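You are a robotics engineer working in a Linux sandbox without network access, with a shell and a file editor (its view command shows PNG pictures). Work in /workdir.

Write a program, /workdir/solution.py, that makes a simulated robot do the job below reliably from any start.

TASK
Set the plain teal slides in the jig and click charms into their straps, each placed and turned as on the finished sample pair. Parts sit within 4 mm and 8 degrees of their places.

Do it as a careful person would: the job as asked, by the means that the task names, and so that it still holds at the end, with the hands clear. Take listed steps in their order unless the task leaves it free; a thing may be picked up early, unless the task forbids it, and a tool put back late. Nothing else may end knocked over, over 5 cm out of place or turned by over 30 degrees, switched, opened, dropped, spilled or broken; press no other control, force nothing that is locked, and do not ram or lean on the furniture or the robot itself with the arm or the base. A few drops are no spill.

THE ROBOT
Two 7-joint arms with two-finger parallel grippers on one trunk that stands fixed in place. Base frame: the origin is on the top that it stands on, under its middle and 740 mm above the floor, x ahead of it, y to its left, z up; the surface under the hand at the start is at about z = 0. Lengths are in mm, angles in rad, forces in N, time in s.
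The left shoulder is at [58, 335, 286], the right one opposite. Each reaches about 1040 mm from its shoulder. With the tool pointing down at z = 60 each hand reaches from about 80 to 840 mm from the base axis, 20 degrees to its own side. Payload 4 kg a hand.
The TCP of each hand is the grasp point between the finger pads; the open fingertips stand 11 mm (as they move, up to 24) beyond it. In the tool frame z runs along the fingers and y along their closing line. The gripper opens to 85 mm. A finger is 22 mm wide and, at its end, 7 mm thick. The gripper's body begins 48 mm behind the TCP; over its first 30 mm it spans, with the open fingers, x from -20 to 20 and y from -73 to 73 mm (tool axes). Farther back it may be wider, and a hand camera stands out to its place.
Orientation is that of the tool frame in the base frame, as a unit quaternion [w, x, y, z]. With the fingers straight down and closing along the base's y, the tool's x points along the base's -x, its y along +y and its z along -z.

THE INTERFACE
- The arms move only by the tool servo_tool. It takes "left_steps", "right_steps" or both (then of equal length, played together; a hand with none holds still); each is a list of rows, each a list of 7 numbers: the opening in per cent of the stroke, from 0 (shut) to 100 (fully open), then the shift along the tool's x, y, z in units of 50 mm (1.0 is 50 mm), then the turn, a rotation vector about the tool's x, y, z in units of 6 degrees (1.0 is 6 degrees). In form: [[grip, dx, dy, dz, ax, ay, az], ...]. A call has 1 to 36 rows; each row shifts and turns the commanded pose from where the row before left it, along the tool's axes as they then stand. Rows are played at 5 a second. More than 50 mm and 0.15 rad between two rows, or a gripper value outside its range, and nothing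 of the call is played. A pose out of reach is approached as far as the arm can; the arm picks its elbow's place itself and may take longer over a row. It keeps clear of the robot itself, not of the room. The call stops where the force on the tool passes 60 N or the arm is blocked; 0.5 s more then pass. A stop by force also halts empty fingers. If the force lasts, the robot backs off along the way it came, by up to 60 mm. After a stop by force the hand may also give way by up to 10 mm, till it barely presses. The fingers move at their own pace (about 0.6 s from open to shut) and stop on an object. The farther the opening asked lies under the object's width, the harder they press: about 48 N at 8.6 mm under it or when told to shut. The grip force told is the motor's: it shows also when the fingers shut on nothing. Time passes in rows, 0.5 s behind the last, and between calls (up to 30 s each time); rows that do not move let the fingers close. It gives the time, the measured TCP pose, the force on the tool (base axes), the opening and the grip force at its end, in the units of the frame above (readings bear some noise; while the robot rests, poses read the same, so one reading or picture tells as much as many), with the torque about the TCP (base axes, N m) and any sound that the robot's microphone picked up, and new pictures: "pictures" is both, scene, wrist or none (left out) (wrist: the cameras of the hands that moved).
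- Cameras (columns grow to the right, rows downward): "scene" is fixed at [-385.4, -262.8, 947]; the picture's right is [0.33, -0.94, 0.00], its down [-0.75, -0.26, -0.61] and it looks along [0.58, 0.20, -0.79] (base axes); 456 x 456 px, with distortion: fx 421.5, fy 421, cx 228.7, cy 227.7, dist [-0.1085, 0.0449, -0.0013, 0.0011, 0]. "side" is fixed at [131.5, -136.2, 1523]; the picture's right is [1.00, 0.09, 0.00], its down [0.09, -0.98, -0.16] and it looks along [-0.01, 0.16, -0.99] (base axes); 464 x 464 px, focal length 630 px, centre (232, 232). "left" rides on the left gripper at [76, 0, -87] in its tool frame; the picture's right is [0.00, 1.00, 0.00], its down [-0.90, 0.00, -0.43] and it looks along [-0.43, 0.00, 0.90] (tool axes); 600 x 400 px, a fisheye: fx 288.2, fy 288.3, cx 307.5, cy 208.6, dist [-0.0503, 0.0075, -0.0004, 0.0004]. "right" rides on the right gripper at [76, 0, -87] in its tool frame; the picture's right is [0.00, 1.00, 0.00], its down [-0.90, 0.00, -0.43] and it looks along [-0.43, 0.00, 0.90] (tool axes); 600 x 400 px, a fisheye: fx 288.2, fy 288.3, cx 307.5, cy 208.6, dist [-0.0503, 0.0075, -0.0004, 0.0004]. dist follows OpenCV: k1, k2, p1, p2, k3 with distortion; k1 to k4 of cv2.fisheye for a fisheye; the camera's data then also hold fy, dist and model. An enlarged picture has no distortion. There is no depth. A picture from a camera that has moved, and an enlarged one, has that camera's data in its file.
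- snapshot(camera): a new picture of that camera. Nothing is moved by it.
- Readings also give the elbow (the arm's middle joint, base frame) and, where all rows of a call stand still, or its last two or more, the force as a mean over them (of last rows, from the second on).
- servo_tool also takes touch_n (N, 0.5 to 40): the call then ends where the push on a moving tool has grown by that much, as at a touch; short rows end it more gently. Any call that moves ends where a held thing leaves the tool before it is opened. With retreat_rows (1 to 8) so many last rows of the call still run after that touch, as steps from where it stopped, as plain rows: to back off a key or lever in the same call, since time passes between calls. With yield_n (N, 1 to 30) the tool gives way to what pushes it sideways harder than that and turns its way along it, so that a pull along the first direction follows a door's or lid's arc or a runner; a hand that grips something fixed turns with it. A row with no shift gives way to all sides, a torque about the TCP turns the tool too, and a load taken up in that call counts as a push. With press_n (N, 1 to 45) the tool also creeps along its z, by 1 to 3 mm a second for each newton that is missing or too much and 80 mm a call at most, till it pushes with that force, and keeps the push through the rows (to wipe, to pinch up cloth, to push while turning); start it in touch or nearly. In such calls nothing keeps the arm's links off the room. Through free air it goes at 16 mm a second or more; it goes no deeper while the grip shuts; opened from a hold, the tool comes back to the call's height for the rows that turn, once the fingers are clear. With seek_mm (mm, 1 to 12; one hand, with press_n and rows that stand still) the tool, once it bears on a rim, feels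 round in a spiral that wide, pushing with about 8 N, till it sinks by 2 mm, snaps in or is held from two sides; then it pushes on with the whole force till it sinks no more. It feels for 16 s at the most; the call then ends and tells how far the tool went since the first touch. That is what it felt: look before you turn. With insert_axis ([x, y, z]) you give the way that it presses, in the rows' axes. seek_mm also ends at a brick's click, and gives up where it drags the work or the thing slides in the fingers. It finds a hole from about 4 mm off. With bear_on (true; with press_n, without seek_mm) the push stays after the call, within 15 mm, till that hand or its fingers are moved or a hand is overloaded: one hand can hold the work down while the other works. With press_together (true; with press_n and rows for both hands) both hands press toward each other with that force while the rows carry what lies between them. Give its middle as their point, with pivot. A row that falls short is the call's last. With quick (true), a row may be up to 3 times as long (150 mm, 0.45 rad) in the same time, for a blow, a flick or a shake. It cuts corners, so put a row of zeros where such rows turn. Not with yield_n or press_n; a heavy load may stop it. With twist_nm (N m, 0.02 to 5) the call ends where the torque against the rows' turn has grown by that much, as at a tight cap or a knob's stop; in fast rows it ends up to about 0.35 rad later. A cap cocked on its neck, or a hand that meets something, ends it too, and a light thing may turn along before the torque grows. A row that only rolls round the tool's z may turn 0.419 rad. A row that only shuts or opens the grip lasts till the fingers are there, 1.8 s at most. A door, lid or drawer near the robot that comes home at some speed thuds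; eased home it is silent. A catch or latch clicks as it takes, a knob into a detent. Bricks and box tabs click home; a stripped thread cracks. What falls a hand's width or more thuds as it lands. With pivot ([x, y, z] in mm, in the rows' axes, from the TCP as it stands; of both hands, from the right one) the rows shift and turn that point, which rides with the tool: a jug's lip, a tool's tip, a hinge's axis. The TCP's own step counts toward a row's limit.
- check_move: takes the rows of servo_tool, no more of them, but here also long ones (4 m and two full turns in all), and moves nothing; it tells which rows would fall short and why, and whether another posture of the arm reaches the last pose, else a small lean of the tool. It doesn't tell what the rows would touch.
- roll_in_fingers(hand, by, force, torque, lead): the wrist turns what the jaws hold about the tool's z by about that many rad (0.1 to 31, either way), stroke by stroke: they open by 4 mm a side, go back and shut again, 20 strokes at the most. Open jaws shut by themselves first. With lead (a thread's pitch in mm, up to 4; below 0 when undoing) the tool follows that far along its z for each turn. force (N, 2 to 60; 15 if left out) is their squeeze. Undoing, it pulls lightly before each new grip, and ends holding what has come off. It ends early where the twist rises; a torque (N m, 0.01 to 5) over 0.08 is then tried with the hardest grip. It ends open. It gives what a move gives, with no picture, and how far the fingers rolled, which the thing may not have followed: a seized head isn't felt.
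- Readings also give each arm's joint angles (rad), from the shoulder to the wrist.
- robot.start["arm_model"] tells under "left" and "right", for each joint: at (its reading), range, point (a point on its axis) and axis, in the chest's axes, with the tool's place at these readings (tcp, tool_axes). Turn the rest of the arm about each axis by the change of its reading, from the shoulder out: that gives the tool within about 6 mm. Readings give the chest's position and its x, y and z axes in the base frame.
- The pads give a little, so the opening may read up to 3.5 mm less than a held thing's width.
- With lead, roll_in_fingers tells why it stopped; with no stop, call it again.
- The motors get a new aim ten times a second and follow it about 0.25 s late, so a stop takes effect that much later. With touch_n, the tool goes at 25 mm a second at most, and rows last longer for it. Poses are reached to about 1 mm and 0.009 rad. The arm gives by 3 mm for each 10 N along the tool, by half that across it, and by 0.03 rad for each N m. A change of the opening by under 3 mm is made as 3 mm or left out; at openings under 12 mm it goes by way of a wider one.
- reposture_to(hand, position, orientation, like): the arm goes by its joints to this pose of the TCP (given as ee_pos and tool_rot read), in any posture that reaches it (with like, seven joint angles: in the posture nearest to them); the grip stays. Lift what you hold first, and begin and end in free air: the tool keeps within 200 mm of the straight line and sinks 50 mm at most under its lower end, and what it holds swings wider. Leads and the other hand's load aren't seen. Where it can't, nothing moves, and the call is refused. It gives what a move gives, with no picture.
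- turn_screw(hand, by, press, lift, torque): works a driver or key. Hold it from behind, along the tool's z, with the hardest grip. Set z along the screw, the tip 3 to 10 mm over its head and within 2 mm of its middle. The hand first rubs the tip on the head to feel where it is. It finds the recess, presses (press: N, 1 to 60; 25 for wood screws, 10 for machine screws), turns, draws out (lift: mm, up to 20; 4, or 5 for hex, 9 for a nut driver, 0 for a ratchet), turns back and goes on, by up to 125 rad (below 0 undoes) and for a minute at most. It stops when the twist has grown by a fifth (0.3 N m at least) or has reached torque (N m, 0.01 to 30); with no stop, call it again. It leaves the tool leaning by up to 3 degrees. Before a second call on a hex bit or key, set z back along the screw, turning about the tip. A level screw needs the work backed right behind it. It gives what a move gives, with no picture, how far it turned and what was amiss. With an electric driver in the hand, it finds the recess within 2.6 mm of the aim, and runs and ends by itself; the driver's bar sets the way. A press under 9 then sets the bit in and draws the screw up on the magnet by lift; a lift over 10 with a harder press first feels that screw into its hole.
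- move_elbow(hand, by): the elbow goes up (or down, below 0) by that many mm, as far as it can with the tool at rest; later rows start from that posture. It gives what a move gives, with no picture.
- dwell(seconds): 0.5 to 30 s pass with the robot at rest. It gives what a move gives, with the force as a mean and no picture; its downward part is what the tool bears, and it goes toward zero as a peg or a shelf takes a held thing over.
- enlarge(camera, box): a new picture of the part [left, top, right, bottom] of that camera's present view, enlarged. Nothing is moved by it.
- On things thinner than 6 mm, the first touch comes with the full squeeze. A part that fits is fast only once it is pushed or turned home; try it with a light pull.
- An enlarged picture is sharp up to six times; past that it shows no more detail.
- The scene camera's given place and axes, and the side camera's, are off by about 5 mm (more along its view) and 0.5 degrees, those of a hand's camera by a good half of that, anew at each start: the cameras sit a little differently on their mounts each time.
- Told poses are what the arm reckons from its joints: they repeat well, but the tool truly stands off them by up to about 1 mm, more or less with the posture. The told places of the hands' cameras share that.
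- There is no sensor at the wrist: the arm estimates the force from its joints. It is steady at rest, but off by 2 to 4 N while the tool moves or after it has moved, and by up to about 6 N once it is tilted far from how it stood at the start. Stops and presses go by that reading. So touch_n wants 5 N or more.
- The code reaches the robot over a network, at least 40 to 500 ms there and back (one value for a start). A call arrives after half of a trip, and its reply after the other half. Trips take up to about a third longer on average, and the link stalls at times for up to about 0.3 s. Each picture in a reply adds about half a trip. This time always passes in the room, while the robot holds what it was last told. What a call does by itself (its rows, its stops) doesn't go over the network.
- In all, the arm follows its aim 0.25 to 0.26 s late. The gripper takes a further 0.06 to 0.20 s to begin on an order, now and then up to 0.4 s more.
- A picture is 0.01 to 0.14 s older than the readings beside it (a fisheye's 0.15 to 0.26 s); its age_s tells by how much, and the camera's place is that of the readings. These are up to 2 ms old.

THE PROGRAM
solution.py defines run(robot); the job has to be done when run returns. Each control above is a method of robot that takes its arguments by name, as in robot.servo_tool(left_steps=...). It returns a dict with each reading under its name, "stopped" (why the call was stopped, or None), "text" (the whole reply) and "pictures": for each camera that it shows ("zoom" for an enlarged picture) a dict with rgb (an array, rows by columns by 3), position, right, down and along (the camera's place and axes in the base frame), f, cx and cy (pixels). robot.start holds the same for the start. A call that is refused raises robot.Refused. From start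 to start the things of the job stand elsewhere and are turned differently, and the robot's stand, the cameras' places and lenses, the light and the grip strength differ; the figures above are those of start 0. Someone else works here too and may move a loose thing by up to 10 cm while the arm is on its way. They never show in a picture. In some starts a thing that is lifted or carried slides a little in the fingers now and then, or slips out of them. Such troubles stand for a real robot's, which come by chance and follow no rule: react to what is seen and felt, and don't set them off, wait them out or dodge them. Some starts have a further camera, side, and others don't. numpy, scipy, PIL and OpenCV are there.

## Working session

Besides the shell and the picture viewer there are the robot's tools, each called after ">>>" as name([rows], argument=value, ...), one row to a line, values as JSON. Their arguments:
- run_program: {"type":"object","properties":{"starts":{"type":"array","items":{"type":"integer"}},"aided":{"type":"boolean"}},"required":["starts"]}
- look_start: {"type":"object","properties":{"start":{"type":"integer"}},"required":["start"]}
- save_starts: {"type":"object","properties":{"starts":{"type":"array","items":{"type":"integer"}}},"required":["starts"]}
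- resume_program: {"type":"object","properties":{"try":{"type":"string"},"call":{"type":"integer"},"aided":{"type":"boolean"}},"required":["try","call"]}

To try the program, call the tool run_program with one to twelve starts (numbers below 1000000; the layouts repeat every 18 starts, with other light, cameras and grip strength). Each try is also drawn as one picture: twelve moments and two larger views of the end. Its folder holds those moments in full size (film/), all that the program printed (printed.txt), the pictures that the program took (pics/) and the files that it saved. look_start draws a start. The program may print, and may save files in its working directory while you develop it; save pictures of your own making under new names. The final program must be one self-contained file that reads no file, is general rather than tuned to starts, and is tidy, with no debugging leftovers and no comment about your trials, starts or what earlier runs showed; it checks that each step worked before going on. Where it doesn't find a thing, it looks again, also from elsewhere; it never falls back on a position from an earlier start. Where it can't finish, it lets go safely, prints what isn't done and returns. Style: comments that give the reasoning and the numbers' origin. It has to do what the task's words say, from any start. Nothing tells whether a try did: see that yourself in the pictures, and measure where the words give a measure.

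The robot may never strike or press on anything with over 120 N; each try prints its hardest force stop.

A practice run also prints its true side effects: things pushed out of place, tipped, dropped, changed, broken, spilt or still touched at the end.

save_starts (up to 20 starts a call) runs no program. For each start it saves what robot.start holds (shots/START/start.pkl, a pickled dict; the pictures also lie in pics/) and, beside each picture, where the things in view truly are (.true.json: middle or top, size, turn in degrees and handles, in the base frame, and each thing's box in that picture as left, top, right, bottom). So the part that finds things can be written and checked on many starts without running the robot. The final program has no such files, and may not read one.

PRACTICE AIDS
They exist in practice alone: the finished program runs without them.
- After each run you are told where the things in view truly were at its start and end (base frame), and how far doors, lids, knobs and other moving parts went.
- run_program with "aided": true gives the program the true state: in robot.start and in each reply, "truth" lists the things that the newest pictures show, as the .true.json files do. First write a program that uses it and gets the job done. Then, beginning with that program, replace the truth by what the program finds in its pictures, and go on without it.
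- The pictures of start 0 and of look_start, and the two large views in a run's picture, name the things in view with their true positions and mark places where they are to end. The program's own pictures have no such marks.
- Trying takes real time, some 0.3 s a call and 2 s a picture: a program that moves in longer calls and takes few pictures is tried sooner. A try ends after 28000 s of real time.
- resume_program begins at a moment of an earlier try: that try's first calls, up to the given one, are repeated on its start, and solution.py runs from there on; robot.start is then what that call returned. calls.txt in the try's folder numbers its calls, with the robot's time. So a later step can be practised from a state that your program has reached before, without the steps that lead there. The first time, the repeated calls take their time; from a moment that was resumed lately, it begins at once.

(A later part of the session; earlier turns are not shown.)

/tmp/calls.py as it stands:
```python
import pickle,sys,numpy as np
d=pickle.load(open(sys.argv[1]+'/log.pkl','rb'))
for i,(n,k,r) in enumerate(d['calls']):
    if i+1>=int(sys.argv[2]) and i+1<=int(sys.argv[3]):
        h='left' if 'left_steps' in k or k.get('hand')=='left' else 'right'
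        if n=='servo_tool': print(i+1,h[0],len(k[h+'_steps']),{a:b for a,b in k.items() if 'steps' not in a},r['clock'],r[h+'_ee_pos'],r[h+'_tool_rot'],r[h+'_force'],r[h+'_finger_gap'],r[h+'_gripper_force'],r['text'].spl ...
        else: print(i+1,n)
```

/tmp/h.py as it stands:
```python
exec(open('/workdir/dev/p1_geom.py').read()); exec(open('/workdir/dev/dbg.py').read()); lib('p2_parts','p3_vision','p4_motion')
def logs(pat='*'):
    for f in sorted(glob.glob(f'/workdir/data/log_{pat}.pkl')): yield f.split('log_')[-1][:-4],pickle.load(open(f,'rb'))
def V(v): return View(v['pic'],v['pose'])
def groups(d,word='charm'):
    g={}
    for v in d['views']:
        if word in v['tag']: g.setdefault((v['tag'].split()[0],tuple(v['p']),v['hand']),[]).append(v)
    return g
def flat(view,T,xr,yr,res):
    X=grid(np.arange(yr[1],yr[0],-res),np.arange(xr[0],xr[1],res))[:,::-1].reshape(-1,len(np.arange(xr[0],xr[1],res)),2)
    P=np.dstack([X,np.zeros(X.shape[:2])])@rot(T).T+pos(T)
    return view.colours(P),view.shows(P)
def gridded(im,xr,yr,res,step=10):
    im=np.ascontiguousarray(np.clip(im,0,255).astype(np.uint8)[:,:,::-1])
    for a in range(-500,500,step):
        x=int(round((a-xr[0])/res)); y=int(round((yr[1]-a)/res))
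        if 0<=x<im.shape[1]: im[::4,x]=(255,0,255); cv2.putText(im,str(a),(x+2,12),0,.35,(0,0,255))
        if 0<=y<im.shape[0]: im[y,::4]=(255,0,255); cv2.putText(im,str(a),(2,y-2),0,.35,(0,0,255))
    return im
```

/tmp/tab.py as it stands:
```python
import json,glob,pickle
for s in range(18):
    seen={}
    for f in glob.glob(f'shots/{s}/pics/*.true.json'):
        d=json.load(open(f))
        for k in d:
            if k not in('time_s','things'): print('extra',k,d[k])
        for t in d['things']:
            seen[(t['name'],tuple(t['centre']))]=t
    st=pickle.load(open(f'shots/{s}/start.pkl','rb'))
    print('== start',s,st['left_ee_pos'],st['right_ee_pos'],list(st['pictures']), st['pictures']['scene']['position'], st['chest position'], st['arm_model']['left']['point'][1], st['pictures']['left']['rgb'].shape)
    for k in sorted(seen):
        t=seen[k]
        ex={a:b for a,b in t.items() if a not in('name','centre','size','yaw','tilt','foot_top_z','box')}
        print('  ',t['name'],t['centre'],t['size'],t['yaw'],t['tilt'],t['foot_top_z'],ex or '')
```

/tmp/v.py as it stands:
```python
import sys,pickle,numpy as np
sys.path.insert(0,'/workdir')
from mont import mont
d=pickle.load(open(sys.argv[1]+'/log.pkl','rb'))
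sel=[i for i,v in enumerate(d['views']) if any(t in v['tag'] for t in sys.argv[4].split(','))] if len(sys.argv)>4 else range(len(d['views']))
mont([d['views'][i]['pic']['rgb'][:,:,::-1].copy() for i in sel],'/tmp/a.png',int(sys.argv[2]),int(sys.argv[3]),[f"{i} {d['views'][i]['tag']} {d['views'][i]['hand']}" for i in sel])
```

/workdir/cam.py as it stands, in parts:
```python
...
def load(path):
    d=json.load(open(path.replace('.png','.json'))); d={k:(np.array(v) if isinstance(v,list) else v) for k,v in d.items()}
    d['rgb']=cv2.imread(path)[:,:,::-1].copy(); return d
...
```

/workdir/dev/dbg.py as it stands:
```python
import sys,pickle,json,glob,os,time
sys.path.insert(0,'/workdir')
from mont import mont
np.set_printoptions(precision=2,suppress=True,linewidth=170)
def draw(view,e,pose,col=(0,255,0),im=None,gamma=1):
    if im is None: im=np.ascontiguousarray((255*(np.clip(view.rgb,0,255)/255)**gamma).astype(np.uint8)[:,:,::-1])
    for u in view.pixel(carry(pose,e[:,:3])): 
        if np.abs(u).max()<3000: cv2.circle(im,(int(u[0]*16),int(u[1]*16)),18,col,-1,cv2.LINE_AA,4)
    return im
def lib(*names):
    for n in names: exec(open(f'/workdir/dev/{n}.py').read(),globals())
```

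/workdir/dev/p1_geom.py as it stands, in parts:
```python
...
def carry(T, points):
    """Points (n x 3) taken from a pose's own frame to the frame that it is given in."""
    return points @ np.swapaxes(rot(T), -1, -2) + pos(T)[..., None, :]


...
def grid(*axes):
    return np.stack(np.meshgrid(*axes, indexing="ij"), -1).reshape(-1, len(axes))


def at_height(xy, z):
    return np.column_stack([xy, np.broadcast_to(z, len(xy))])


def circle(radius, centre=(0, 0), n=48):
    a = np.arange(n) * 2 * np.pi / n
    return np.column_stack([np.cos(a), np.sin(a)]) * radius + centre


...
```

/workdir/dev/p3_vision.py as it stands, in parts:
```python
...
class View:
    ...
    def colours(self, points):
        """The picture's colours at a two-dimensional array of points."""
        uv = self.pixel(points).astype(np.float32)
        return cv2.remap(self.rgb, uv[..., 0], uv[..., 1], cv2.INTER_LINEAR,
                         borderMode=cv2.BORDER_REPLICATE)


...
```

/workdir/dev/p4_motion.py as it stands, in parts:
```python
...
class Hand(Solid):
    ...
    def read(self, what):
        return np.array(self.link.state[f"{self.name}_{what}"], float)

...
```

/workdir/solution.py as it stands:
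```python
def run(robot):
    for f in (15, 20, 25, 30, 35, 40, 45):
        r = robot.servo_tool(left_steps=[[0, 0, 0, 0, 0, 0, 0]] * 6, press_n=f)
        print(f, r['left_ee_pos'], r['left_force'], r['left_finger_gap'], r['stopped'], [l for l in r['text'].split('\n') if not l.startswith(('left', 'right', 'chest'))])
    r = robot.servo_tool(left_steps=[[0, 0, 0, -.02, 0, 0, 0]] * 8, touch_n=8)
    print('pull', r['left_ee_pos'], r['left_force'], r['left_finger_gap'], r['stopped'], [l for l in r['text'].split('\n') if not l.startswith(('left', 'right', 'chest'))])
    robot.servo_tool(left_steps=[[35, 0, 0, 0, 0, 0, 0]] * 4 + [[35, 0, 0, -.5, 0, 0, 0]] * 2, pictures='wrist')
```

>>> resume_program(try="011_start0", call=48, aided=true)

```text
start 0: the program ran to its end; ended at 101 s after 9 calls; force stops 0; side effects: none; picture: runs/012_start0/film.png
truly, at the start (base frame, mm): plain teal left-foot slide middle [387.0, 458.0, 30.0], turned 146.0 degrees; plain teal right-foot slide middle [234.0, 222.0, 30.0], turned -100.0 degrees; star charm middle [66.0, -211.0, 9.0], turned -134.0 degrees; heart charm middle [291.0, -288.0, 8.0], turned -41.0 degrees; fish charm middle [163.0, -286.0, 7.0], turned -37.0 degrees; flower charm middle [457.0, -95.0, 9.0], turned 46.0 degrees; flower charm middle [351.0, -90.0, 9.0], turned -42.0 degrees; star charm middle [247.0, -239.0, 9.0], turned -37.0 degrees; heart charm middle [155.0, -52.0, 11.0], turned -153.0 degrees; fish charm middle [190.0, -90.0, 7.0], turned -72.0 degrees; sample sign middle [584.0, -175.0, 46.0], turned -90.0 degrees; cloud charm middle [415.0, -186.0, 15.0], turned -150.0 degrees; sandal strap middle [485.0, -520.0, 35.0], turned -95.0 degrees; finished left-foot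 sample middle [575.0, 98.0, 38.0], turned -90.0 degrees; leaf charm middle [365.0, -135.0, 15.0], turned -75.0 degrees; left-foot massage sole middle [315.0, -445.0, 15.0], turned -92.0 degrees
truly, at the end (base frame, mm): plain teal left-foot slide middle [387.0, 458.0, 30.0], turned 146.0 degrees; plain teal right-foot slide middle [311.0, -9.0, 39.0], turned -90.0 degrees; star charm middle [66.0, -211.0, 9.0], turned -134.0 degrees; heart charm middle [291.0, -288.0, 8.0], turned -41.0 degrees; fish charm middle [163.0, -286.0, 7.0], turned -37.0 degrees; flower charm middle [457.0, -95.0, 9.0], turned 46.0 degrees; flower charm middle [351.0, -90.0, 9.0], turned -42.0 degrees; star charm middle [361.0, -23.0, 71.0], turned -18.0 degrees; heart charm middle [155.0, -52.0, 11.0], turned -153.0 degrees; fish charm middle [190.0, -90.0, 7.0], turned -72.0 degrees; leaf charm middle [365.0, -135.0, 15.0], turned -75.0 degrees; charm rack middle [315.0, -160.0, 7.0], turned -90.0 degrees; cloud charm middle [415.0, -186.0, 15.0], turned -150.0 degrees; finished right-foot sample middle [575.0, -8.0, 38.0], turned -90.0 degrees; finished left-foot sample middle [575.0, 98.0, 38.0], turned -90.0 degrees; sample sign middle [584.0, -175.0, 46.0], turned -90.0 degrees
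15 [362.0, -22.1, 95.9] [-1.3, 2.7, 13.8] 21.8 None ['clock: 84.1']
20 [362.1, -22.1, 95.7] [-2.4, 4.3, 19.6] 21.8 None ['clock: 86.2']
25 [362.0, -22.0, 94.8] [-3.7, 6.2, 24.5] 21.8 None ['clock: 88.2', 'heard: snap']
30 [362.0, -22.3, 94.1] [-4.3, 6.4, 29.4] 21.8 None ['clock: 90.3']
35 [362.3, -22.5, 90.7] [-5.8, 5.8, 31.6] 21.8 None ['clock: 92.3']
40 [363.0, -23.2, 84.8] [-6.8, 4.7, 37.8] 21.4 None ['clock: 94.4']
45 [363.3, -23.7, 78.8] [-5.5, 5.7, 38.0] 21.4 None ['clock: 96.5']
pull [363.0, -23.0, 81.7] [0.5, -0.7, 2.0] 21.4 stopped in row 2 (left hand): the force on the tool changed by as much as was asked; the commanded pose now lies on the row's line, as far along as the tool got ['clock: 97.7', 'heard: pop', "stopped in row 2 (left hand): the force on the tool changed by as much as was asked; the commanded pose now lies on the row's line, as far along as the tool got"]
```

```bash
cd /workdir
cp /tmp/h.py dev/h.py; cp /tmp/v.py /tmp/calls.py /tmp/tab.py dev/; cat > /tmp/t.py <<'EOF'
exec(open('/tmp/h.py').read())
P=pickle.load(open('data/poses.pkl','rb'))
def hs(c):
    h=cv2.cvtColor(np.float32(c).reshape(-1,1,3)/255,cv2.COLOR_RGB2HSV)[:,0]; h[:,0]=(h[:,0]+60)%360-60; return h
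for n,d in logs():
    o=[v for v in d['views'] if v['tag']=='over'][0]; view=V(o); J=d['J']
    px=view.rgb[100:400].reshape(-1,3); tab=np.median(px[(np.ptp(px,axis=1)<.25*px.max(1))&(px.max(1)>70)],0); wb=tab.mean()/tab
    def st(c): h=hs(np.minimum(c.reshape(-1,3)*wb,400)); return '%d..%d/%.2f-%.2f'%(*np.percentile(h[:,0],(5,95)),*np.percentile(h[:,1],(5,95)))
    def patch(v,x0,x1,y0,y1,z): return V(v).colours((grid(np.linspace(x0,x1,12),np.linspace(y0,y1,12),[z])+J)[None])
    jv=[v for v in d['views'] if v['tag']=='jig'][0]; sv=[v for v in d['views'] if v['tag']=='sample'][0]
    out=[n[-4:],str(tab.round()),'jig',st(patch(jv,-80,0,30,70,9)),'mat',st(patch(o,170,230,-10,10,3)),'teal',st(patch(sv,290,305,30,76,63)),'rack',st(patch(o,-90,20,-215,-195,14)),'%.2f'%(patch(o,-90,20,-215,-195,14).mean()/tab.mean())]
    C={}
    for (name,p,hand),vs in groups(d).items():
        if (n,name,p,hand) not in P or p[0]==175: continue
        T=P[(n,name,p,hand)]; S=SHAPES[name]
        if name=='flower':
            if T[2,2]<.7: continue
            pts=at_height(circle(2),HEAD+.7)
        else: pts=at_height(S.rim[::4]*.75,HEAD/2)
        for v in vs: C.setdefault(name,[]).append(V(v).colours(carry(T,pts)[None])[0])
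    for k in SHAPES: out+=[k,st(np.vstack(C[k]))]
    print(*out)
EOF
python /tmp/t.py
```

```text
rt13 [161. 159. 149.] jig 33..37/0.33-0.40 mat -5..-1/0.48-0.55 teal 175..181/0.45-0.50 rack 213..230/0.12-0.18 0.38 heart 0..2/0.65-0.74 fish 18..22/0.69-0.84 star 44..48/0.61-0.76 flower 37..40/0.74-0.80
art2 [164. 162. 147.] jig 35..37/0.32-0.38 mat -4..0/0.16-0.53 teal 179..185/0.47-0.53 rack 222..228/0.12-0.14 0.48 heart -1..1/0.62-0.73 fish 18..22/0.65-0.83 star 45..47/0.66-0.76 flower 37..39/0.65-0.77
art1 [152. 145. 130.] jig 33..36/0.37-0.43 mat -4..0/0.49-0.55 teal 168..180/0.44-0.49 rack 217..235/0.11-0.15 0.43 heart 0..1/0.64-0.72 fish 19..23/0.71-0.82 star 46..49/0.68-0.77 flower 37..40/0.67-0.83
rt10 [173. 170. 157.] jig 35..36/0.33-0.38 mat -4..-2/0.48-0.53 teal 174..180/0.45-0.49 rack 221..229/0.14-0.15 0.38 heart -1..7/0.43-0.72 fish 18..22/0.67-0.84 star 44..48/0.66-0.81 flower 37..39/0.65-0.77
rt12 [186. 179. 164.] jig 34..37/0.34-0.40 mat -4..-1/0.11-0.53 teal 171..178/0.44-0.48 rack 223..229/0.12-0.14 0.37 heart 0..1/0.65-0.74 fish 18..22/0.68-0.84 star 43..47/0.49-0.79 flower 36..38/0.67-0.82
rt14 [161. 158. 141.] jig 34..37/0.34-0.40 mat -4..0/0.48-0.54 teal 174..180/0.45-0.50 rack 216..234/0.11-0.15 0.39 heart 0..1/0.66-0.73 fish 16..21/0.63-0.80 star 44..47/0.64-0.77 flower 36..38/0.66-0.78
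rt15 [163. 161. 152.] jig 35..37/0.32-0.38 mat -4..-2/0.48-0.54 teal 175..181/0.46-0.50 rack 222..227/0.14-0.15 0.41 heart 0..0/0.67-0.73 fish 18..23/0.66-0.83 star 44..48/0.63-0.76 flower 37..39/0.65-0.76
rt17 [173. 167. 151.] jig 35..37/0.32-0.38 mat -4..-1/0.48-0.54 teal 173..181/0.45-0.49 rack 218..229/0.13-0.16 0.37 heart 0..2/0.62-0.76 fish 17..20/0.71-0.87 star 39..43/0.68-0.83 flower 32..36/0.70-0.84
art7 [200. 187. 169.] jig 34..36/0.35-0.40 mat -4..184/0.14-0.53 teal 171..178/0.44-0.48 rack 223..229/0.11-0.13 0.51 heart 0..1/0.61-0.72 fish 19..23/0.66-0.83 star 44..48/0.62-0.77 flower 38..40/0.70-0.78
art9 [129. 135. 132.] jig 33..35/0.34-0.39 mat -5..-3/0.49-0.55 teal 166..176/0.43-0.48 rack 219..229/0.14-0.17 0.40 heart -1..0/0.62-0.74 fish 17..21/0.65-0.87 star 44..47/0.65-0.78 flower 36..38/0.72-0.80
```

```bash
cd /workdir; ls -la . dev data; cat dev/mk.sh
```

```text
.:
total 48
drwxr-xr-x  8 agent agent 4096 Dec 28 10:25 .
drwxr-xr-x 22 root  root  4096 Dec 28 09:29 ..
-rw-r--r--  1 agent agent 2530 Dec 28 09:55 cam.py
drwxr-xr-x  2 agent agent 4096 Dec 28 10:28 data
drwxr-xr-x  2 agent agent 4096 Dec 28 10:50 dev
-rw-r--r--  1 agent agent  833 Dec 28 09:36 mont.py
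drwxr-xr-x  2 agent agent 4096 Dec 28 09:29 pics
drwxr-xr-x 21 agent agent 4096 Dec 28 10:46 runs
drwxr-xr-x 20 agent agent 4096 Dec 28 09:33 shots
-rw-r--r--  1 agent agent  676 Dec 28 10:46 solution.py
drwxr-xr-x  3 agent agent 4096 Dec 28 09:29 start0

data:
total 402432
drwxr-xr-x 2 agent agent     4096 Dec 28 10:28 .
drwxr-xr-x 8 agent agent     4096 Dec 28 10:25 ..
-rw-r--r-- 1 agent agent 36883391 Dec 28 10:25 log_006_start13.pkl
-rw-r--r-- 1 agent agent 36861697 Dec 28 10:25 log_006_start2.pkl
-rw-r--r-- 1 agent agent 42267614 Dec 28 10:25 log_007_start1.pkl
-rw-r--r-- 1 agent agent 42301070 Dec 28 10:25 log_007_start10.pkl
-rw-r--r-- 1 agent agent 42291111 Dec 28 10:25 log_007_start12.pkl
-rw-r--r-- 1 agent agent 42299191 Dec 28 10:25 log_007_start14.pkl
-rw-r--r-- 1 agent agent 42284649 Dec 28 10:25 log_007_start15.pkl
-rw-r--r-- 1 agent agent 42276465 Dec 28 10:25 log_007_start17.pkl
-rw-r--r-- 1 agent agent 42285080 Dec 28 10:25 log_007_start7.pkl
-rw-r--r-- 1 agent agent 42291713 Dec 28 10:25 log_007_start9.pkl
-rw-r--r-- 1 agent agent    19362 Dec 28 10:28 poses.pkl

dev:
total 128
drwxr-xr-x 2 agent agent  4096 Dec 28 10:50 .
drwxr-xr-x 8 agent agent  4096 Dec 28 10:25 ..
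-rw-r--r-- 1 agent agent   528 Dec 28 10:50 calls.py
-rw-r--r-- 1 agent agent   547 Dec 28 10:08 d_log.py
-rw-r--r-- 1 agent agent  5185 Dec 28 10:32 d_truth.py
-rw-r--r-- 1 agent agent   566 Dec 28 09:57 dbg.py
-rw-r--r-- 1 agent agent  1158 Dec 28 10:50 h.py
-rw-r--r-- 1 agent agent   196 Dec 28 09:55 he_left.pkl
-rw-r--r-- 1 agent agent   196 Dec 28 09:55 he_right.pkl
-rwxr-xr-x 1 agent agent    55 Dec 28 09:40 mk.sh
-rw-r--r-- 1 agent agent  3296 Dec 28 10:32 p1_geom.py
-rw-r--r-- 1 agent agent 10261 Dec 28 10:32 p2_parts.py
-rw-r--r-- 1 agent agent  8361 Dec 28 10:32 p3_vision.py
-rw-r--r-- 1 agent agent 19582 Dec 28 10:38 p4_motion.py
-rw-r--r-- 1 agent agent   823 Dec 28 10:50 tab.py
-rw-r--r-- 1 agent agent   455 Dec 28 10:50 v.py
-rw-r--r-- 1 agent agent  1198 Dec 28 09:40 x1.py
-rw-r--r-- 1 agent agent  1831 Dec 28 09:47 x2.py
-rw-r--r-- 1 agent agent   740 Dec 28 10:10 x3.py
-rw-r--r-- 1 agent agent  3153 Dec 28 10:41 x4.py
-rw-r--r-- 1 agent agent  1133 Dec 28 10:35 x5.py
-rw-r--r-- 1 agent agent  2796 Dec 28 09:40 x_base.py
-rw-r--r-- 1 agent agent  3710 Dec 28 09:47 x_kin.py
#!/bin/bash
cd /workdir/dev; cat "$@" > ../solution.py
```

```bash
cd /workdir; cat dev/p1_geom.py dev/p2_parts.py
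```

```text
from contextlib import suppress
from functools import cached_property, lru_cache
from itertools import islice

import cv2
import numpy as np
from numpy.lib.stride_tricks import sliding_window_view
from scipy.ndimage import gaussian_filter1d, maximum_filter1d
from scipy.spatial.transform import Rotation, Slerp

# ---------------------------------------------------------------------------------------------
# Geometry.  Lengths are in mm.  A pose is a 4 x 4 matrix; most helpers also take stacks of them.
# ---------------------------------------------------------------------------------------------

EX, EY, EZ = np.eye(3)
rad, deg = np.radians, np.degrees


def norm(v):
    return np.linalg.norm(v, axis=-1)


def unit(v):
    return v / np.maximum(norm(v), 1e-9)[..., None]


def turn(axis, angle):
    """Rotation matrices about one axis."""
    K = np.cross(np.eye(3), unit(np.asarray(axis, float)))
    a = np.asarray(angle, float)[..., None, None]
    return np.eye(3) + np.sin(a) * K + (1 - np.cos(a)) * (K @ K)


def pose_of(R=np.eye(3), p=(0, 0, 0)):
    p = np.asarray(p, float)
    T = np.zeros(np.broadcast_shapes(R.shape[:-2], p.shape[:-1]) + (4, 4))
    T[..., :3, :3], T[..., :3, 3], T[..., 3, 3] = R, p, 1
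    return T


def shift(x, y, z):
    return pose_of(p=(x, y, z))


def flat_pose(x, y, z, yaw):
    return pose_of(turn(EZ, yaw), (x, y, z))


def rot(T):
    return T[..., :3, :3]


def pos(T):
    return T[..., :3, 3]


def inv(T):
    return np.linalg.inv(T)


def carry(T, points):
    """Points (n x 3) taken from a pose's own frame to the frame that it is given in."""
    return points @ np.swapaxes(rot(T), -1, -2) + pos(T)[..., None, :]


def moved(T, by):
    return pose_of(rot(T), pos(T) + by)


def rotvec(R):
    return Rotation.from_matrix(R).as_rotvec()


def from_rotvec(v):
    return Rotation.from_rotvec(v).as_matrix()


def yaw_of(T):
    return np.arctan2(T[..., 1, 0], T[..., 0, 0])


def wrap(angle, period=2 * np.pi):
    return (angle + period / 2) % period - period / 2


def grid(*axes):
    return np.stack(np.meshgrid(*axes, indexing="ij"), -1).reshape(-1, len(axes))


def at_height(xy, z):
    return np.column_stack([xy, np.broadcast_to(z, len(xy))])


def circle(radius, centre=(0, 0), n=48):
    a = np.arange(n) * 2 * np.pi / n
    return np.column_stack([np.cos(a), np.sin(a)]) * radius + centre


def along(line, step, closed=True):
    """Evenly spaced points on a polyline, and its direction at each."""
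    line = np.asarray(line, float)
    if closed:
        line = np.vstack([line, line[:1]])
    run = np.r_[0, np.cumsum(norm(np.diff(line, axis=0)))]
    n = max(1, round(run[-1] / step))
    s = (np.arange(n) + 0.5) * run[-1] / n

    def point(at):
        return np.column_stack([np.interp(at, run, c) for c in line.T])

    return point(s), unit(point(s + step / 4) - point(s - step / 4))


def edges_of(lines, step, closed=True):
    """Several polylines as one array of rows [x, y, z, direction]."""
    return np.vstack([np.hstack(along(line, step, closed)) for line in lines])


def box_distance(points, low, high):
    """Signed distance of points from an axis-parallel box."""
    d = np.maximum(np.asarray(low) - points, points - np.asarray(high))
    return norm(np.maximum(d, 0)) + np.minimum(d.max(-1), 0)


# ---------------------------------------------------------------------------------------------
# The gripper and the parts.  Sizes are from the robot's description, or were measured on
# enlarged pictures from the hand cameras.
# ---------------------------------------------------------------------------------------------

STROKE = 85.0       # the gripper's widest opening
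PAD_HALF = 11.0     # half a finger's width
DOWN = np.diag([-1.0, 1.0, -1.0])   # fingers straight down, closing along the base's y


def fingertip(gap):
    """How far the tips stand beyond the TCP: they swing on 57.5 mm links, from 11 to 24.5 mm."""
    return np.sqrt(57.5 ** 2 - (gap / 2 - 5.5) ** 2) - 33


def gripper_boxes(gap):
    """The hand as boxes (low corner, high corner) in the tool frame; the first four are thin."""
    h, tip = gap / 2, fingertip(gap)
    finger = [((-PAD_HALF, h, tip - 37.5), (PAD_HALF, h + 7.5, tip)),     # pad
              ((-7.5, h + 6, tip - 40), (7.5, h + 13.5, tip - 6)),        # its backing
              ((-15, h + 1, tip - 60), (15, h + 33, tip - 39)),           # knuckle
              ((-20, min(h, 10), -92), (20, max(66, h + 33), -55))]       # links
    both = [box for (a, b) in finger
            for box in ((a, b), ((a[0], -b[1], a[2]), (b[0], -a[1], b[2])))]
    return np.array(both + [((-20, -42, -102), (20, 42, -48)),            # palm
                            ((-56, -17, -123), (-30, 17, -84)),           # connector
                            ((35, -15, -125), (98, 15, -83)),             # camera
                            ((30, -45, -170), (76, 45, -134))])           # wrist module


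def box_skin(low, high, step):
    axes = [np.linspace(a, b, int(np.ceil((b - a) / step)) + 1) for a, b in zip(low, high)]
    points = grid(*axes)
    return points[box_distance(points, low, high) > -1e-6]


@lru_cache(maxsize=None)
def gripper_skin(gap):
    """Rows [x, y, z, margin] on the hand: the fingers need little room, the rest gets more."""
    boxes = gripper_boxes(gap)
    fingers = np.vstack([box_skin(*box, 5.5) for box in boxes[:4]])
    body = np.vstack([box_skin(*box, 17) for box in boxes[4:]]
                     + [at_height(circle(38, n=14), z) for z in range(-102, -230, -25)])
    return np.vstack([at_height(fingers, 0), at_height(body, 4)])


def pad_edges(gap):
    """The edges of both pads that a hand's own camera sees sharply, in the tool frame."""
    h, tip, x = gap / 2, fingertip(gap), PAD_HALF
    lines = np.array([[(x, h + 1.54, tip - 36), (x, h + 1.54, tip - 6)],      # light strip, inside
                      [(x, h + 6.57, tip - 36), (x, h + 6.57, tip - 14)],     # and outside
                      [(x, h + 2, tip - 37.5), (x, h + 6, tip - 37.5)],       # its rear end
                      [(x - 1, h + 1, tip - 1.94), (x - 1, h + 6, tip - 1.94)],   # rounded tip
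                      [(-x, h, tip - 34), (-x, h, tip - 6)]])                 # far edge
    return edges_of([*lines, *(lines * (1, -1, 1))], 0.7, closed=False)


def spikes(n, outer, inner):
    """A star's outline, with one point up."""
    return circle(1, n=2 * n)[:, ::-1] * np.tile([outer, inner], n)[:, None]


HEAD = 8.9          # thickness of a charm's head
PEG = 8.0           # length of the peg under it
PEG_RADIUS = 3.0    # it tapers to 1.8 mm over its last 2 mm
EMBLEM = 0.7        # the emblem stands this far out of the face
MIDDLE = EZ * HEAD / 2


def sphere(n):
    """Evenly spread directions."""
    z, angle = np.linspace(-1, 1, 2 * n + 1)[1::2], np.arange(n) * np.pi * (3 - 5 ** 0.5)
    return at_height(np.column_stack([np.cos(angle), np.sin(angle)]) * np.sqrt(1 - z * z)[:, None], z)


SIGHTS = sphere(200)


class Outline:
    """A flat figure made of polygons, with a table of the signed distance from its border."""

    def __init__(self, pieces, half, scale, rounding=0.0):
        self.half, self.scale = half, scale     # the table's reach in mm, and its cells per mm
        cells = np.zeros((2 * half * scale + 1,) * 2, np.uint8)
        for piece in pieces:
            corners = np.round((np.array(piece) + half) * scale * 16).astype(np.int32)
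            cv2.fillPoly(cells, [corners], 1, shift=4)
        if rounding:
            disc = cv2.getStructuringElement(cv2.MORPH_ELLIPSE, (2 * round(rounding * scale) + 1,) * 2)
            cells = cv2.morphologyEx(cells, cv2.MORPH_OPEN, disc)
        inside, outside = (cv2.distanceTransform(c, cv2.DIST_L2, 0) for c in (cells, 1 - cells))
        self.table = (outside - inside) / scale

    def border(self, level=0.0):
        """The line at that distance from the border, counter-clockwise."""
        inside = (self.table < level).astype(np.uint8)
        contour = cv2.findContours(inside, cv2.RETR_EXTERNAL, cv2.CHAIN_APPROX_NONE)[0][0]
        return gaussian_filter1d(contour[::-1, 0] / self.scale - self.half, 2, 0, mode="wrap")

    def distance(self, xy):
        near = np.clip(xy, -self.half, self.half)
        cell = np.round((near + self.half) * self.scale).astype(int)
        return self.table[cell[..., 1], cell[..., 0]] + norm(xy - near)


class Shape:
    """A kind of charm.  Its frame: origin where the peg meets the head, z out of the face."""

    def __init__(self, name, pieces, emblem, symmetry, grips, rounding=0.0):
        self.name, self.symmetry, self.grips = name, symmetry, rad(grips)
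        self.figure = Outline(pieces, 16, 20, rounding)
        self.outline = self.figure.border()
        self.rim, heading = along(self.outline, 0.2)
        heading = unit(np.roll(self.rim, -1, 0) - np.roll(self.rim, 1, 0))
        self.outward = heading[:, ::-1] * (1, -1)
        self.bend = np.arccos(np.clip(np.sum(np.roll(heading, 2, 0) * np.roll(heading, -2, 0), 1),
                                      -1, 1))
        self.corners = (self.bend > 0.9) & (self.bend == maximum_filter1d(self.bend, 9, mode="wrap"))
        self.emblem = np.array(emblem)
        self.fixed_edges = np.vstack([
            edges_of([at_height(self.outline, z) for z in (0, HEAD)], 1.0),
            edges_of([at_height(self.emblem, HEAD + EMBLEM), at_height(circle(1.8), -PEG),
                      at_height(circle(PEG_RADIUS), 0)], 1.0)])
        self.skin = np.vstack([at_height(self.rim[::8], z) for z in (0, HEAD / 2, HEAD)]
                              + [at_height(circle(r, n=8), z)
                                 for r, z in ((1.8, -PEG), (PEG_RADIUS, 2 - PEG), (PEG_RADIUS, -3))]
                              + [at_height(self.emblem[::4], HEAD + EMBLEM)])

    def distance(self, points):
        """Signed distance (roughly) of points in the charm's frame from the charm."""
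        xy, z = points[..., :2], points[..., 2]
        head = np.maximum(self.figure.distance(xy), np.abs(z - HEAD / 2) - HEAD / 2)
        radius = np.interp(z, (-PEG, 2 - PEG), (1.8, PEG_RADIUS))
        return np.minimum(head, np.maximum(norm(xy) - radius, np.abs(z + PEG / 2 - 1) - PEG / 2 - 1))

    def edges_from(self, eye):
        """Creases and outlines that can be seen from a point given in the charm's frame."""
        facing = np.sum(self.outward * (eye[:2] - self.rim), 1) > 0
        upright = self.corners | ((facing != np.roll(facing, 1)) & (self.bend < 0.9))
        upright &= ~np.roll(upright, 1) & ~np.roll(upright, 2)
        walls = [(*xy, z, 0, 0, 1) for xy in self.rim[upright] for z in np.arange(1, HEAD)]
        side = np.cross(unit(eye * (1, 1, 0) + 1e-6), EZ)
        peg = edges_of([[s * 1.8 - PEG * EZ, s * PEG_RADIUS + (2 - PEG) * EZ, s * PEG_RADIUS]
                        for s in (side, -side)], 1.0, closed=False)
        e = np.vstack([self.fixed_edges, peg, np.reshape(walls, (-1, 6))])
        sight = unit(eye - e[:, :3])
        steps = np.array([0.5, 1, 1.7, 2.5, 3.5, 5, 6.5, 8, 10, 12, 14, 17, 20])
        clear = self.distance(e[:, None, :3] + sight[:, None] * steps[:, None]).min(1) > -0.17
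        return e[clear & (norm(np.cross(sight, e[:, 3:])) > 0.3)]

    @cached_property
    def looks(self):
        """For each line of sight, 80 of the edges that it shows, about the head's middle."""
        seen = [self.edges_from(200 * sight) for sight in SIGHTS]
        picks = [e[np.linspace(0, len(e) - 1, 80).astype(int)] for e in seen]
        return np.array(picks) - np.r_[MIDDLE, 0, 0, 0]

    @cached_property
    def attitudes(self):
        """All ways in which it can be turned, 15 degrees apart."""
        leans = np.array([turn(np.cross(EZ, sight), np.arccos(sight[2])) for sight in SIGHTS])
        spins = np.linspace(0, 2 * np.pi / self.symmetry, -(-24 // self.symmetry), endpoint=False)
        return (leans[:, None] @ turn(EZ, spins)).reshape(-1, 3, 3)

    def edges(self, view, pose):
        return self.edges_from(carry(inv(pose), view.eye[None])[0])


# grips: the closing lines (degrees from the charm's x) on which flat pads hold a head squarely.
SHAPES = {shape.name: shape for shape in (
    Shape("heart", [circle(6.5, (5, 3.5)), circle(6.5, (-5, 3.5)),
                    [(0, -11.5), (10.6, 0.4), (0, 4), (-10.6, 0.4)]],
          spikes(4, 3.7, 1.35), 1, (90, 0, 41.7, 138.3)),
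    Shape("fish", [circle(np.array([8.9, 7.1]), (2.5, 0)), [(-11.4, 6.3), (-11.4, -6.3), (-4, 0)]],
          circle(1.9, (5.95, 1.65)), 1, (90, 0)),
    Shape("star", [spikes(5, 14.2, 7.0)], circle(3.05), 5, range(18, 180, 36), rounding=1.2),
    Shape("flower", [circle(7.2)] + [circle(4.3, c) for c in circle(7.2, n=6)[:, ::-1]],
          circle(4.0), 6, (0, 60, 120)))}



# A slide's frame: origin under its middle, x towards the toes.  The outline is that of the rim
# round the jig's left pocket, as rows [x, outer side, inner side]; a sole is 8.7 mm smaller.
RIM = np.array([(-116.4, 1, -1), (-114.7, 16.5, -15.5), (-110, 26.2, -25.3), (-102.5, 33.2, -32.2),
                (-88, 39.2, -38.3), (-72, 41.4, -40.5), (-44, 41.4, -39.9), (-27, 43.7, -40.8),
                (0, 47.6, -45.3), (23, 50.2, -49.4), (50, 51.1, -51.2), (75, 47.7, -49.4),
                (90, 42, -44.6), (100, 35.2, -38.8), (110, 23.5, -27.8), (114, 14, -19), (116.2, 0, -4)])
FOOT = Outline([np.vstack([RIM[:, :2], RIM[::-1, ::2]])], 125, 4)
SOLE = -8.7
STRAP_TOP = 60.0
STRAP_ENDS = (-2.3, 68.5)
HOLES = at_height(grid((15, 51), (-15, 15)), STRAP_TOP)
HOLE_RADIUS = 3.35
```

```bash
cd /workdir; cat dev/p3_vision.py
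```

```text
# ---------------------------------------------------------------------------------------------
# Pictures
# ---------------------------------------------------------------------------------------------

def camera_pose(picture):
    axes = np.column_stack([picture[k] for k in ("right", "down", "along")])
    return pose_of(Rotation.from_matrix(axes).as_matrix(), picture["position"])


class View:
    """An enlarged (so undistorted) picture, with the pose of the camera that took it."""

    def __init__(self, picture, pose):
        self.rgb = cv2.GaussianBlur(picture["rgb"].astype(np.float32), (0, 0), 0.7)
        self.f, self.centre = picture["f"], np.array([picture["cx"], picture["cy"]]) - 0.5
        self.pose = pose

    @property
    def eye(self):
        return pos(self.pose)

    def pixel(self, points):
        local = (points - self.eye) @ rot(self.pose)
        return local[..., :2] / np.maximum(local[..., 2:], 1e-3) * self.f + self.centre

    def ray(self, pixel):
        return unit(rot(self.pose) @ np.r_[pixel - self.centre, self.f])

    def shows(self, points):
        uv = self.pixel(points)
        return np.all((uv > 2) & (uv < np.array(self.rgb.shape[1::-1]) - 3), -1)

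    def colours(self, points):
        """The picture's colours at a two-dimensional array of points."""
        uv = self.pixel(points).astype(np.float32)
        return cv2.remap(self.rgb, uv[..., 0], uv[..., 1], cv2.INTER_LINEAR,
                         borderMode=cv2.BORDER_REPLICATE)


class EdgeMap:
    """How near each spot of a picture is to an edge, for eight directions, in coarse cells."""

    BORDER = 12     # empty cells round it, so that shifted outlines stay inside

    def __init__(self, view, cell):
        self.view, self.cell = view, cell       # cell: in pixels
        fine = cv2.resize(view.rgb, None, fx=3 / cell, fy=3 / cell, interpolation=cv2.INTER_AREA)
        gx, gy = (cv2.Scharr(fine, cv2.CV_32F, *d) / 16 for d in ((1, 0), (0, 1)))
        xx, xy, yy = (np.mean(a * b, 2) for a, b in ((gx, gx), (gx, gy), (gy, gy)))
        strength = np.hypot(xx - yy, 2 * xy)
        angle, strength = np.arctan2(2 * xy, xx - yy) + np.pi, strength / (strength + 9 ** 2)
        layers = []
        for k in range(8):
            layer = strength * np.maximum(np.cos(angle - k * np.pi / 4), 0) ** 2
            layer = cv2.GaussianBlur(cv2.dilate(layer, np.ones((3, 3))), (0, 0), 1.2)
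            layers.append(np.pad(layer[1::3, 1::3], self.BORDER))
        self.layers = np.array(layers, np.float32)

    def match(self, points, directions, reach):
        """Slides each set of edges by up to reach cells; gives its best score and shift (px)."""
        uv = self.view.pixel(points)
        du, dv = np.moveaxis(self.view.pixel(points + directions) - uv, -1, 0)
        layer = np.round(np.arctan2(dv, du) * 8 / np.pi).astype(int) % 8
        width = 2 * reach + 1
        windows = sliding_window_view(self.layers, (width, width), (1, 2))
        corner = np.floor((uv + 0.5) / self.cell).astype(int) + self.BORDER - reach
        u, v = np.moveaxis(np.clip(corner, 0, np.array(windows.shape[2:0:-1]) - 1), -1, 0)
        total = sum(windows[layer[:, i], v[:, i], u[:, i]] for i in range(u.shape[1]))
        total = total.reshape(len(points), -1) / u.shape[1]
        best = total.argmax(1)
        return total.max(1), (np.column_stack([best % width, best // width]) - reach) * self.cell


def meeting_point(views, pixels):
    """The point nearest to one ray from each view."""
    across = [np.eye(3) - np.outer(ray, ray) for ray in map(View.ray, views, pixels)]
    return np.linalg.solve(sum(across), sum(a @ view.eye for a, view in zip(across, views)))


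def find_edges(view, points, directions, reach):
    """Looks across each expected edge for a step in colour, up to reach mm away.

    Returns the direction searched, the step's offset along it, and its contrast in grey levels.
    """
    across = unit(np.cross(points - view.eye, directions))
    pixel = np.median(norm(points - view.eye)) / view.f
    step = max(reach / 10, 0.7 * pixel)
    n = max(3, round(reach / step))
    s = np.arange(-n - 1, n + 2) * step
    line = points[:, None] + across[:, None] * s[:, None]
    profile = sum(view.colours(line + directions[:, None] * k * step) for k in (-1.5, 0, 1.5)) / 3
    contrast = norm(profile[:, 2:] - profile[:, :-2]) / 3 ** 0.5
    peak = (contrast[:, 1:-1] >= contrast[:, :-2]) & (contrast[:, 1:-1] >= contrast[:, 2:])
    nearness = np.exp(-(s[2:-2] / (n * step)) ** 2)
    k = np.argmax(peak * contrast[:, 1:-1] / (contrast[:, 1:-1] + 15) * nearness, 1) + 1
    i = np.arange(len(points))
    a, b, c = contrast[i, k - 1], contrast[i, k], contrast[i, k + 1]
    offset = s[k + 1] + step * np.clip((c - a) / np.maximum(4 * b - 2 * a - 2 * c, 1e-6), -1, 1)
    return across, offset, b * peak[i, k - 1] * view.shows(points)


def fit_pose(edges, views, pose, reaches, doubt=(20, 1.0), prior=None):
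    """Moves a pose until the thing's edges lie on those in the pictures.

    edges(view, pose) gives the edges that this view should show, in the thing's frame.  The
    search narrows by reaches (mm).  doubt is how far the prior pose may be off (mm, rad; one
    number each, or one per axis).  Returns the pose and the share of the edges that was found.
    """
    prior = pose if prior is None else prior
    stiffness = np.r_[np.ones(3) / np.square(doubt[0]), np.ones(3) / np.square(doubt[1])]
    share = 0.0
    for reach in reaches:
        rows, offsets, weights = [], [], []
        for view in views:
            e = edges(view, pose)
            if len(e) < 4:
                continue
            points = carry(pose, e[:, :3])
            across, offset, contrast = find_edges(view, points, e[:, 3:] @ rot(pose).T, reach)
            rows.append(np.hstack([across, np.cross(points - pos(pose), across)]))
            offsets.append(offset)
            weights.append(contrast ** 2 / (contrast ** 2 + 5 ** 2))    # grain gives 1 to 3 levels
        if not rows:
            return pose, 0.0
        J, b, w0 = np.vstack(rows), np.concatenate(offsets), np.concatenate(weights)
        back = np.r_[pos(prior) - pos(pose), rotvec(rot(prior) @ rot(pose).T)]
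        x = np.zeros(6)
        for scale in reach * np.array([0.8, 0.4, 0.3]):
            w = w0 / (1 + ((b - J @ x) / scale) ** 2) ** 2 / max(scale, 0.3) ** 2
            x = np.linalg.solve(J.T * w @ J + np.diag(stiffness), J.T @ (w * b) + stiffness * back)
        share = np.mean((w0 > 0.4) & (np.abs(b - J @ x) < reach / 2))
        pose = pose_of(from_rotvec(x[3:]) @ rot(pose), pos(pose) + x[:3])
    return pose, share




def mount_error(view, gap):
    """Where a hand's camera really sits, from how it sees its own pads; and how well they fit.

    The view has the camera's told pose in the tool frame.  That is off by some millimetres, most
    of all along the line of sight.
    """
    edges, near = pad_edges(gap), EdgeMap(view, view.f / 130)
    offsets = grid(*[np.arange(-n, n + 0.1, step) for n, step in ((8, 0.8), (8, 0.8), (16, 2))])
    offsets = offsets @ rot(view.pose).T
    score = near.match(edges[::2, :3] + offsets[:, None], edges[::2, 3:], 0)[0]
    fits = [fit_pose(lambda *_: edges, [view], shift(*offset), (1, 0.6, 0.4, 0.4), (6, 0.008), np.eye(4))
            for offset in offsets[np.argsort(-score)[:12]]]
    pads, share = max(fits, key=lambda fit: fit[1])
    return inv(pads @ view.pose) @ view.pose, share


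def search_charm(shape, views, centre):
    """Tries a shape in all attitudes near a point; gives the best pose and its share of edges."""
    R, total, spots = shape.attitudes, 0, []
    for view in views:
        e = shape.looks[np.argmax((view.eye - centre) @ R @ SIGHTS.T, 1)]
        near = EdgeMap(view, view.f / norm(view.eye - centre))
        score, by = near.match(carry(pose_of(R, centre), e[..., :3]), carry(pose_of(R), e[..., 3:]), 5)
        total, spots = total + score, spots + [by + view.pixel(centre)]
    fits = []
    for _ in range(8):
        i = np.argmax(total)
        pose = pose_of(R[i], meeting_point(views, [spot[i] for spot in spots]) - R[i] @ MIDDLE)
        fits.append(fit_pose(shape.edges, views, pose, (2.5, 1.5, 1, 0.6)))
        total[np.einsum("nij,ij->n", R, R[i]) > 1 + 2 * np.cos(rad(25))] = 0
    return max(fits, key=lambda fit: fit[1])
```

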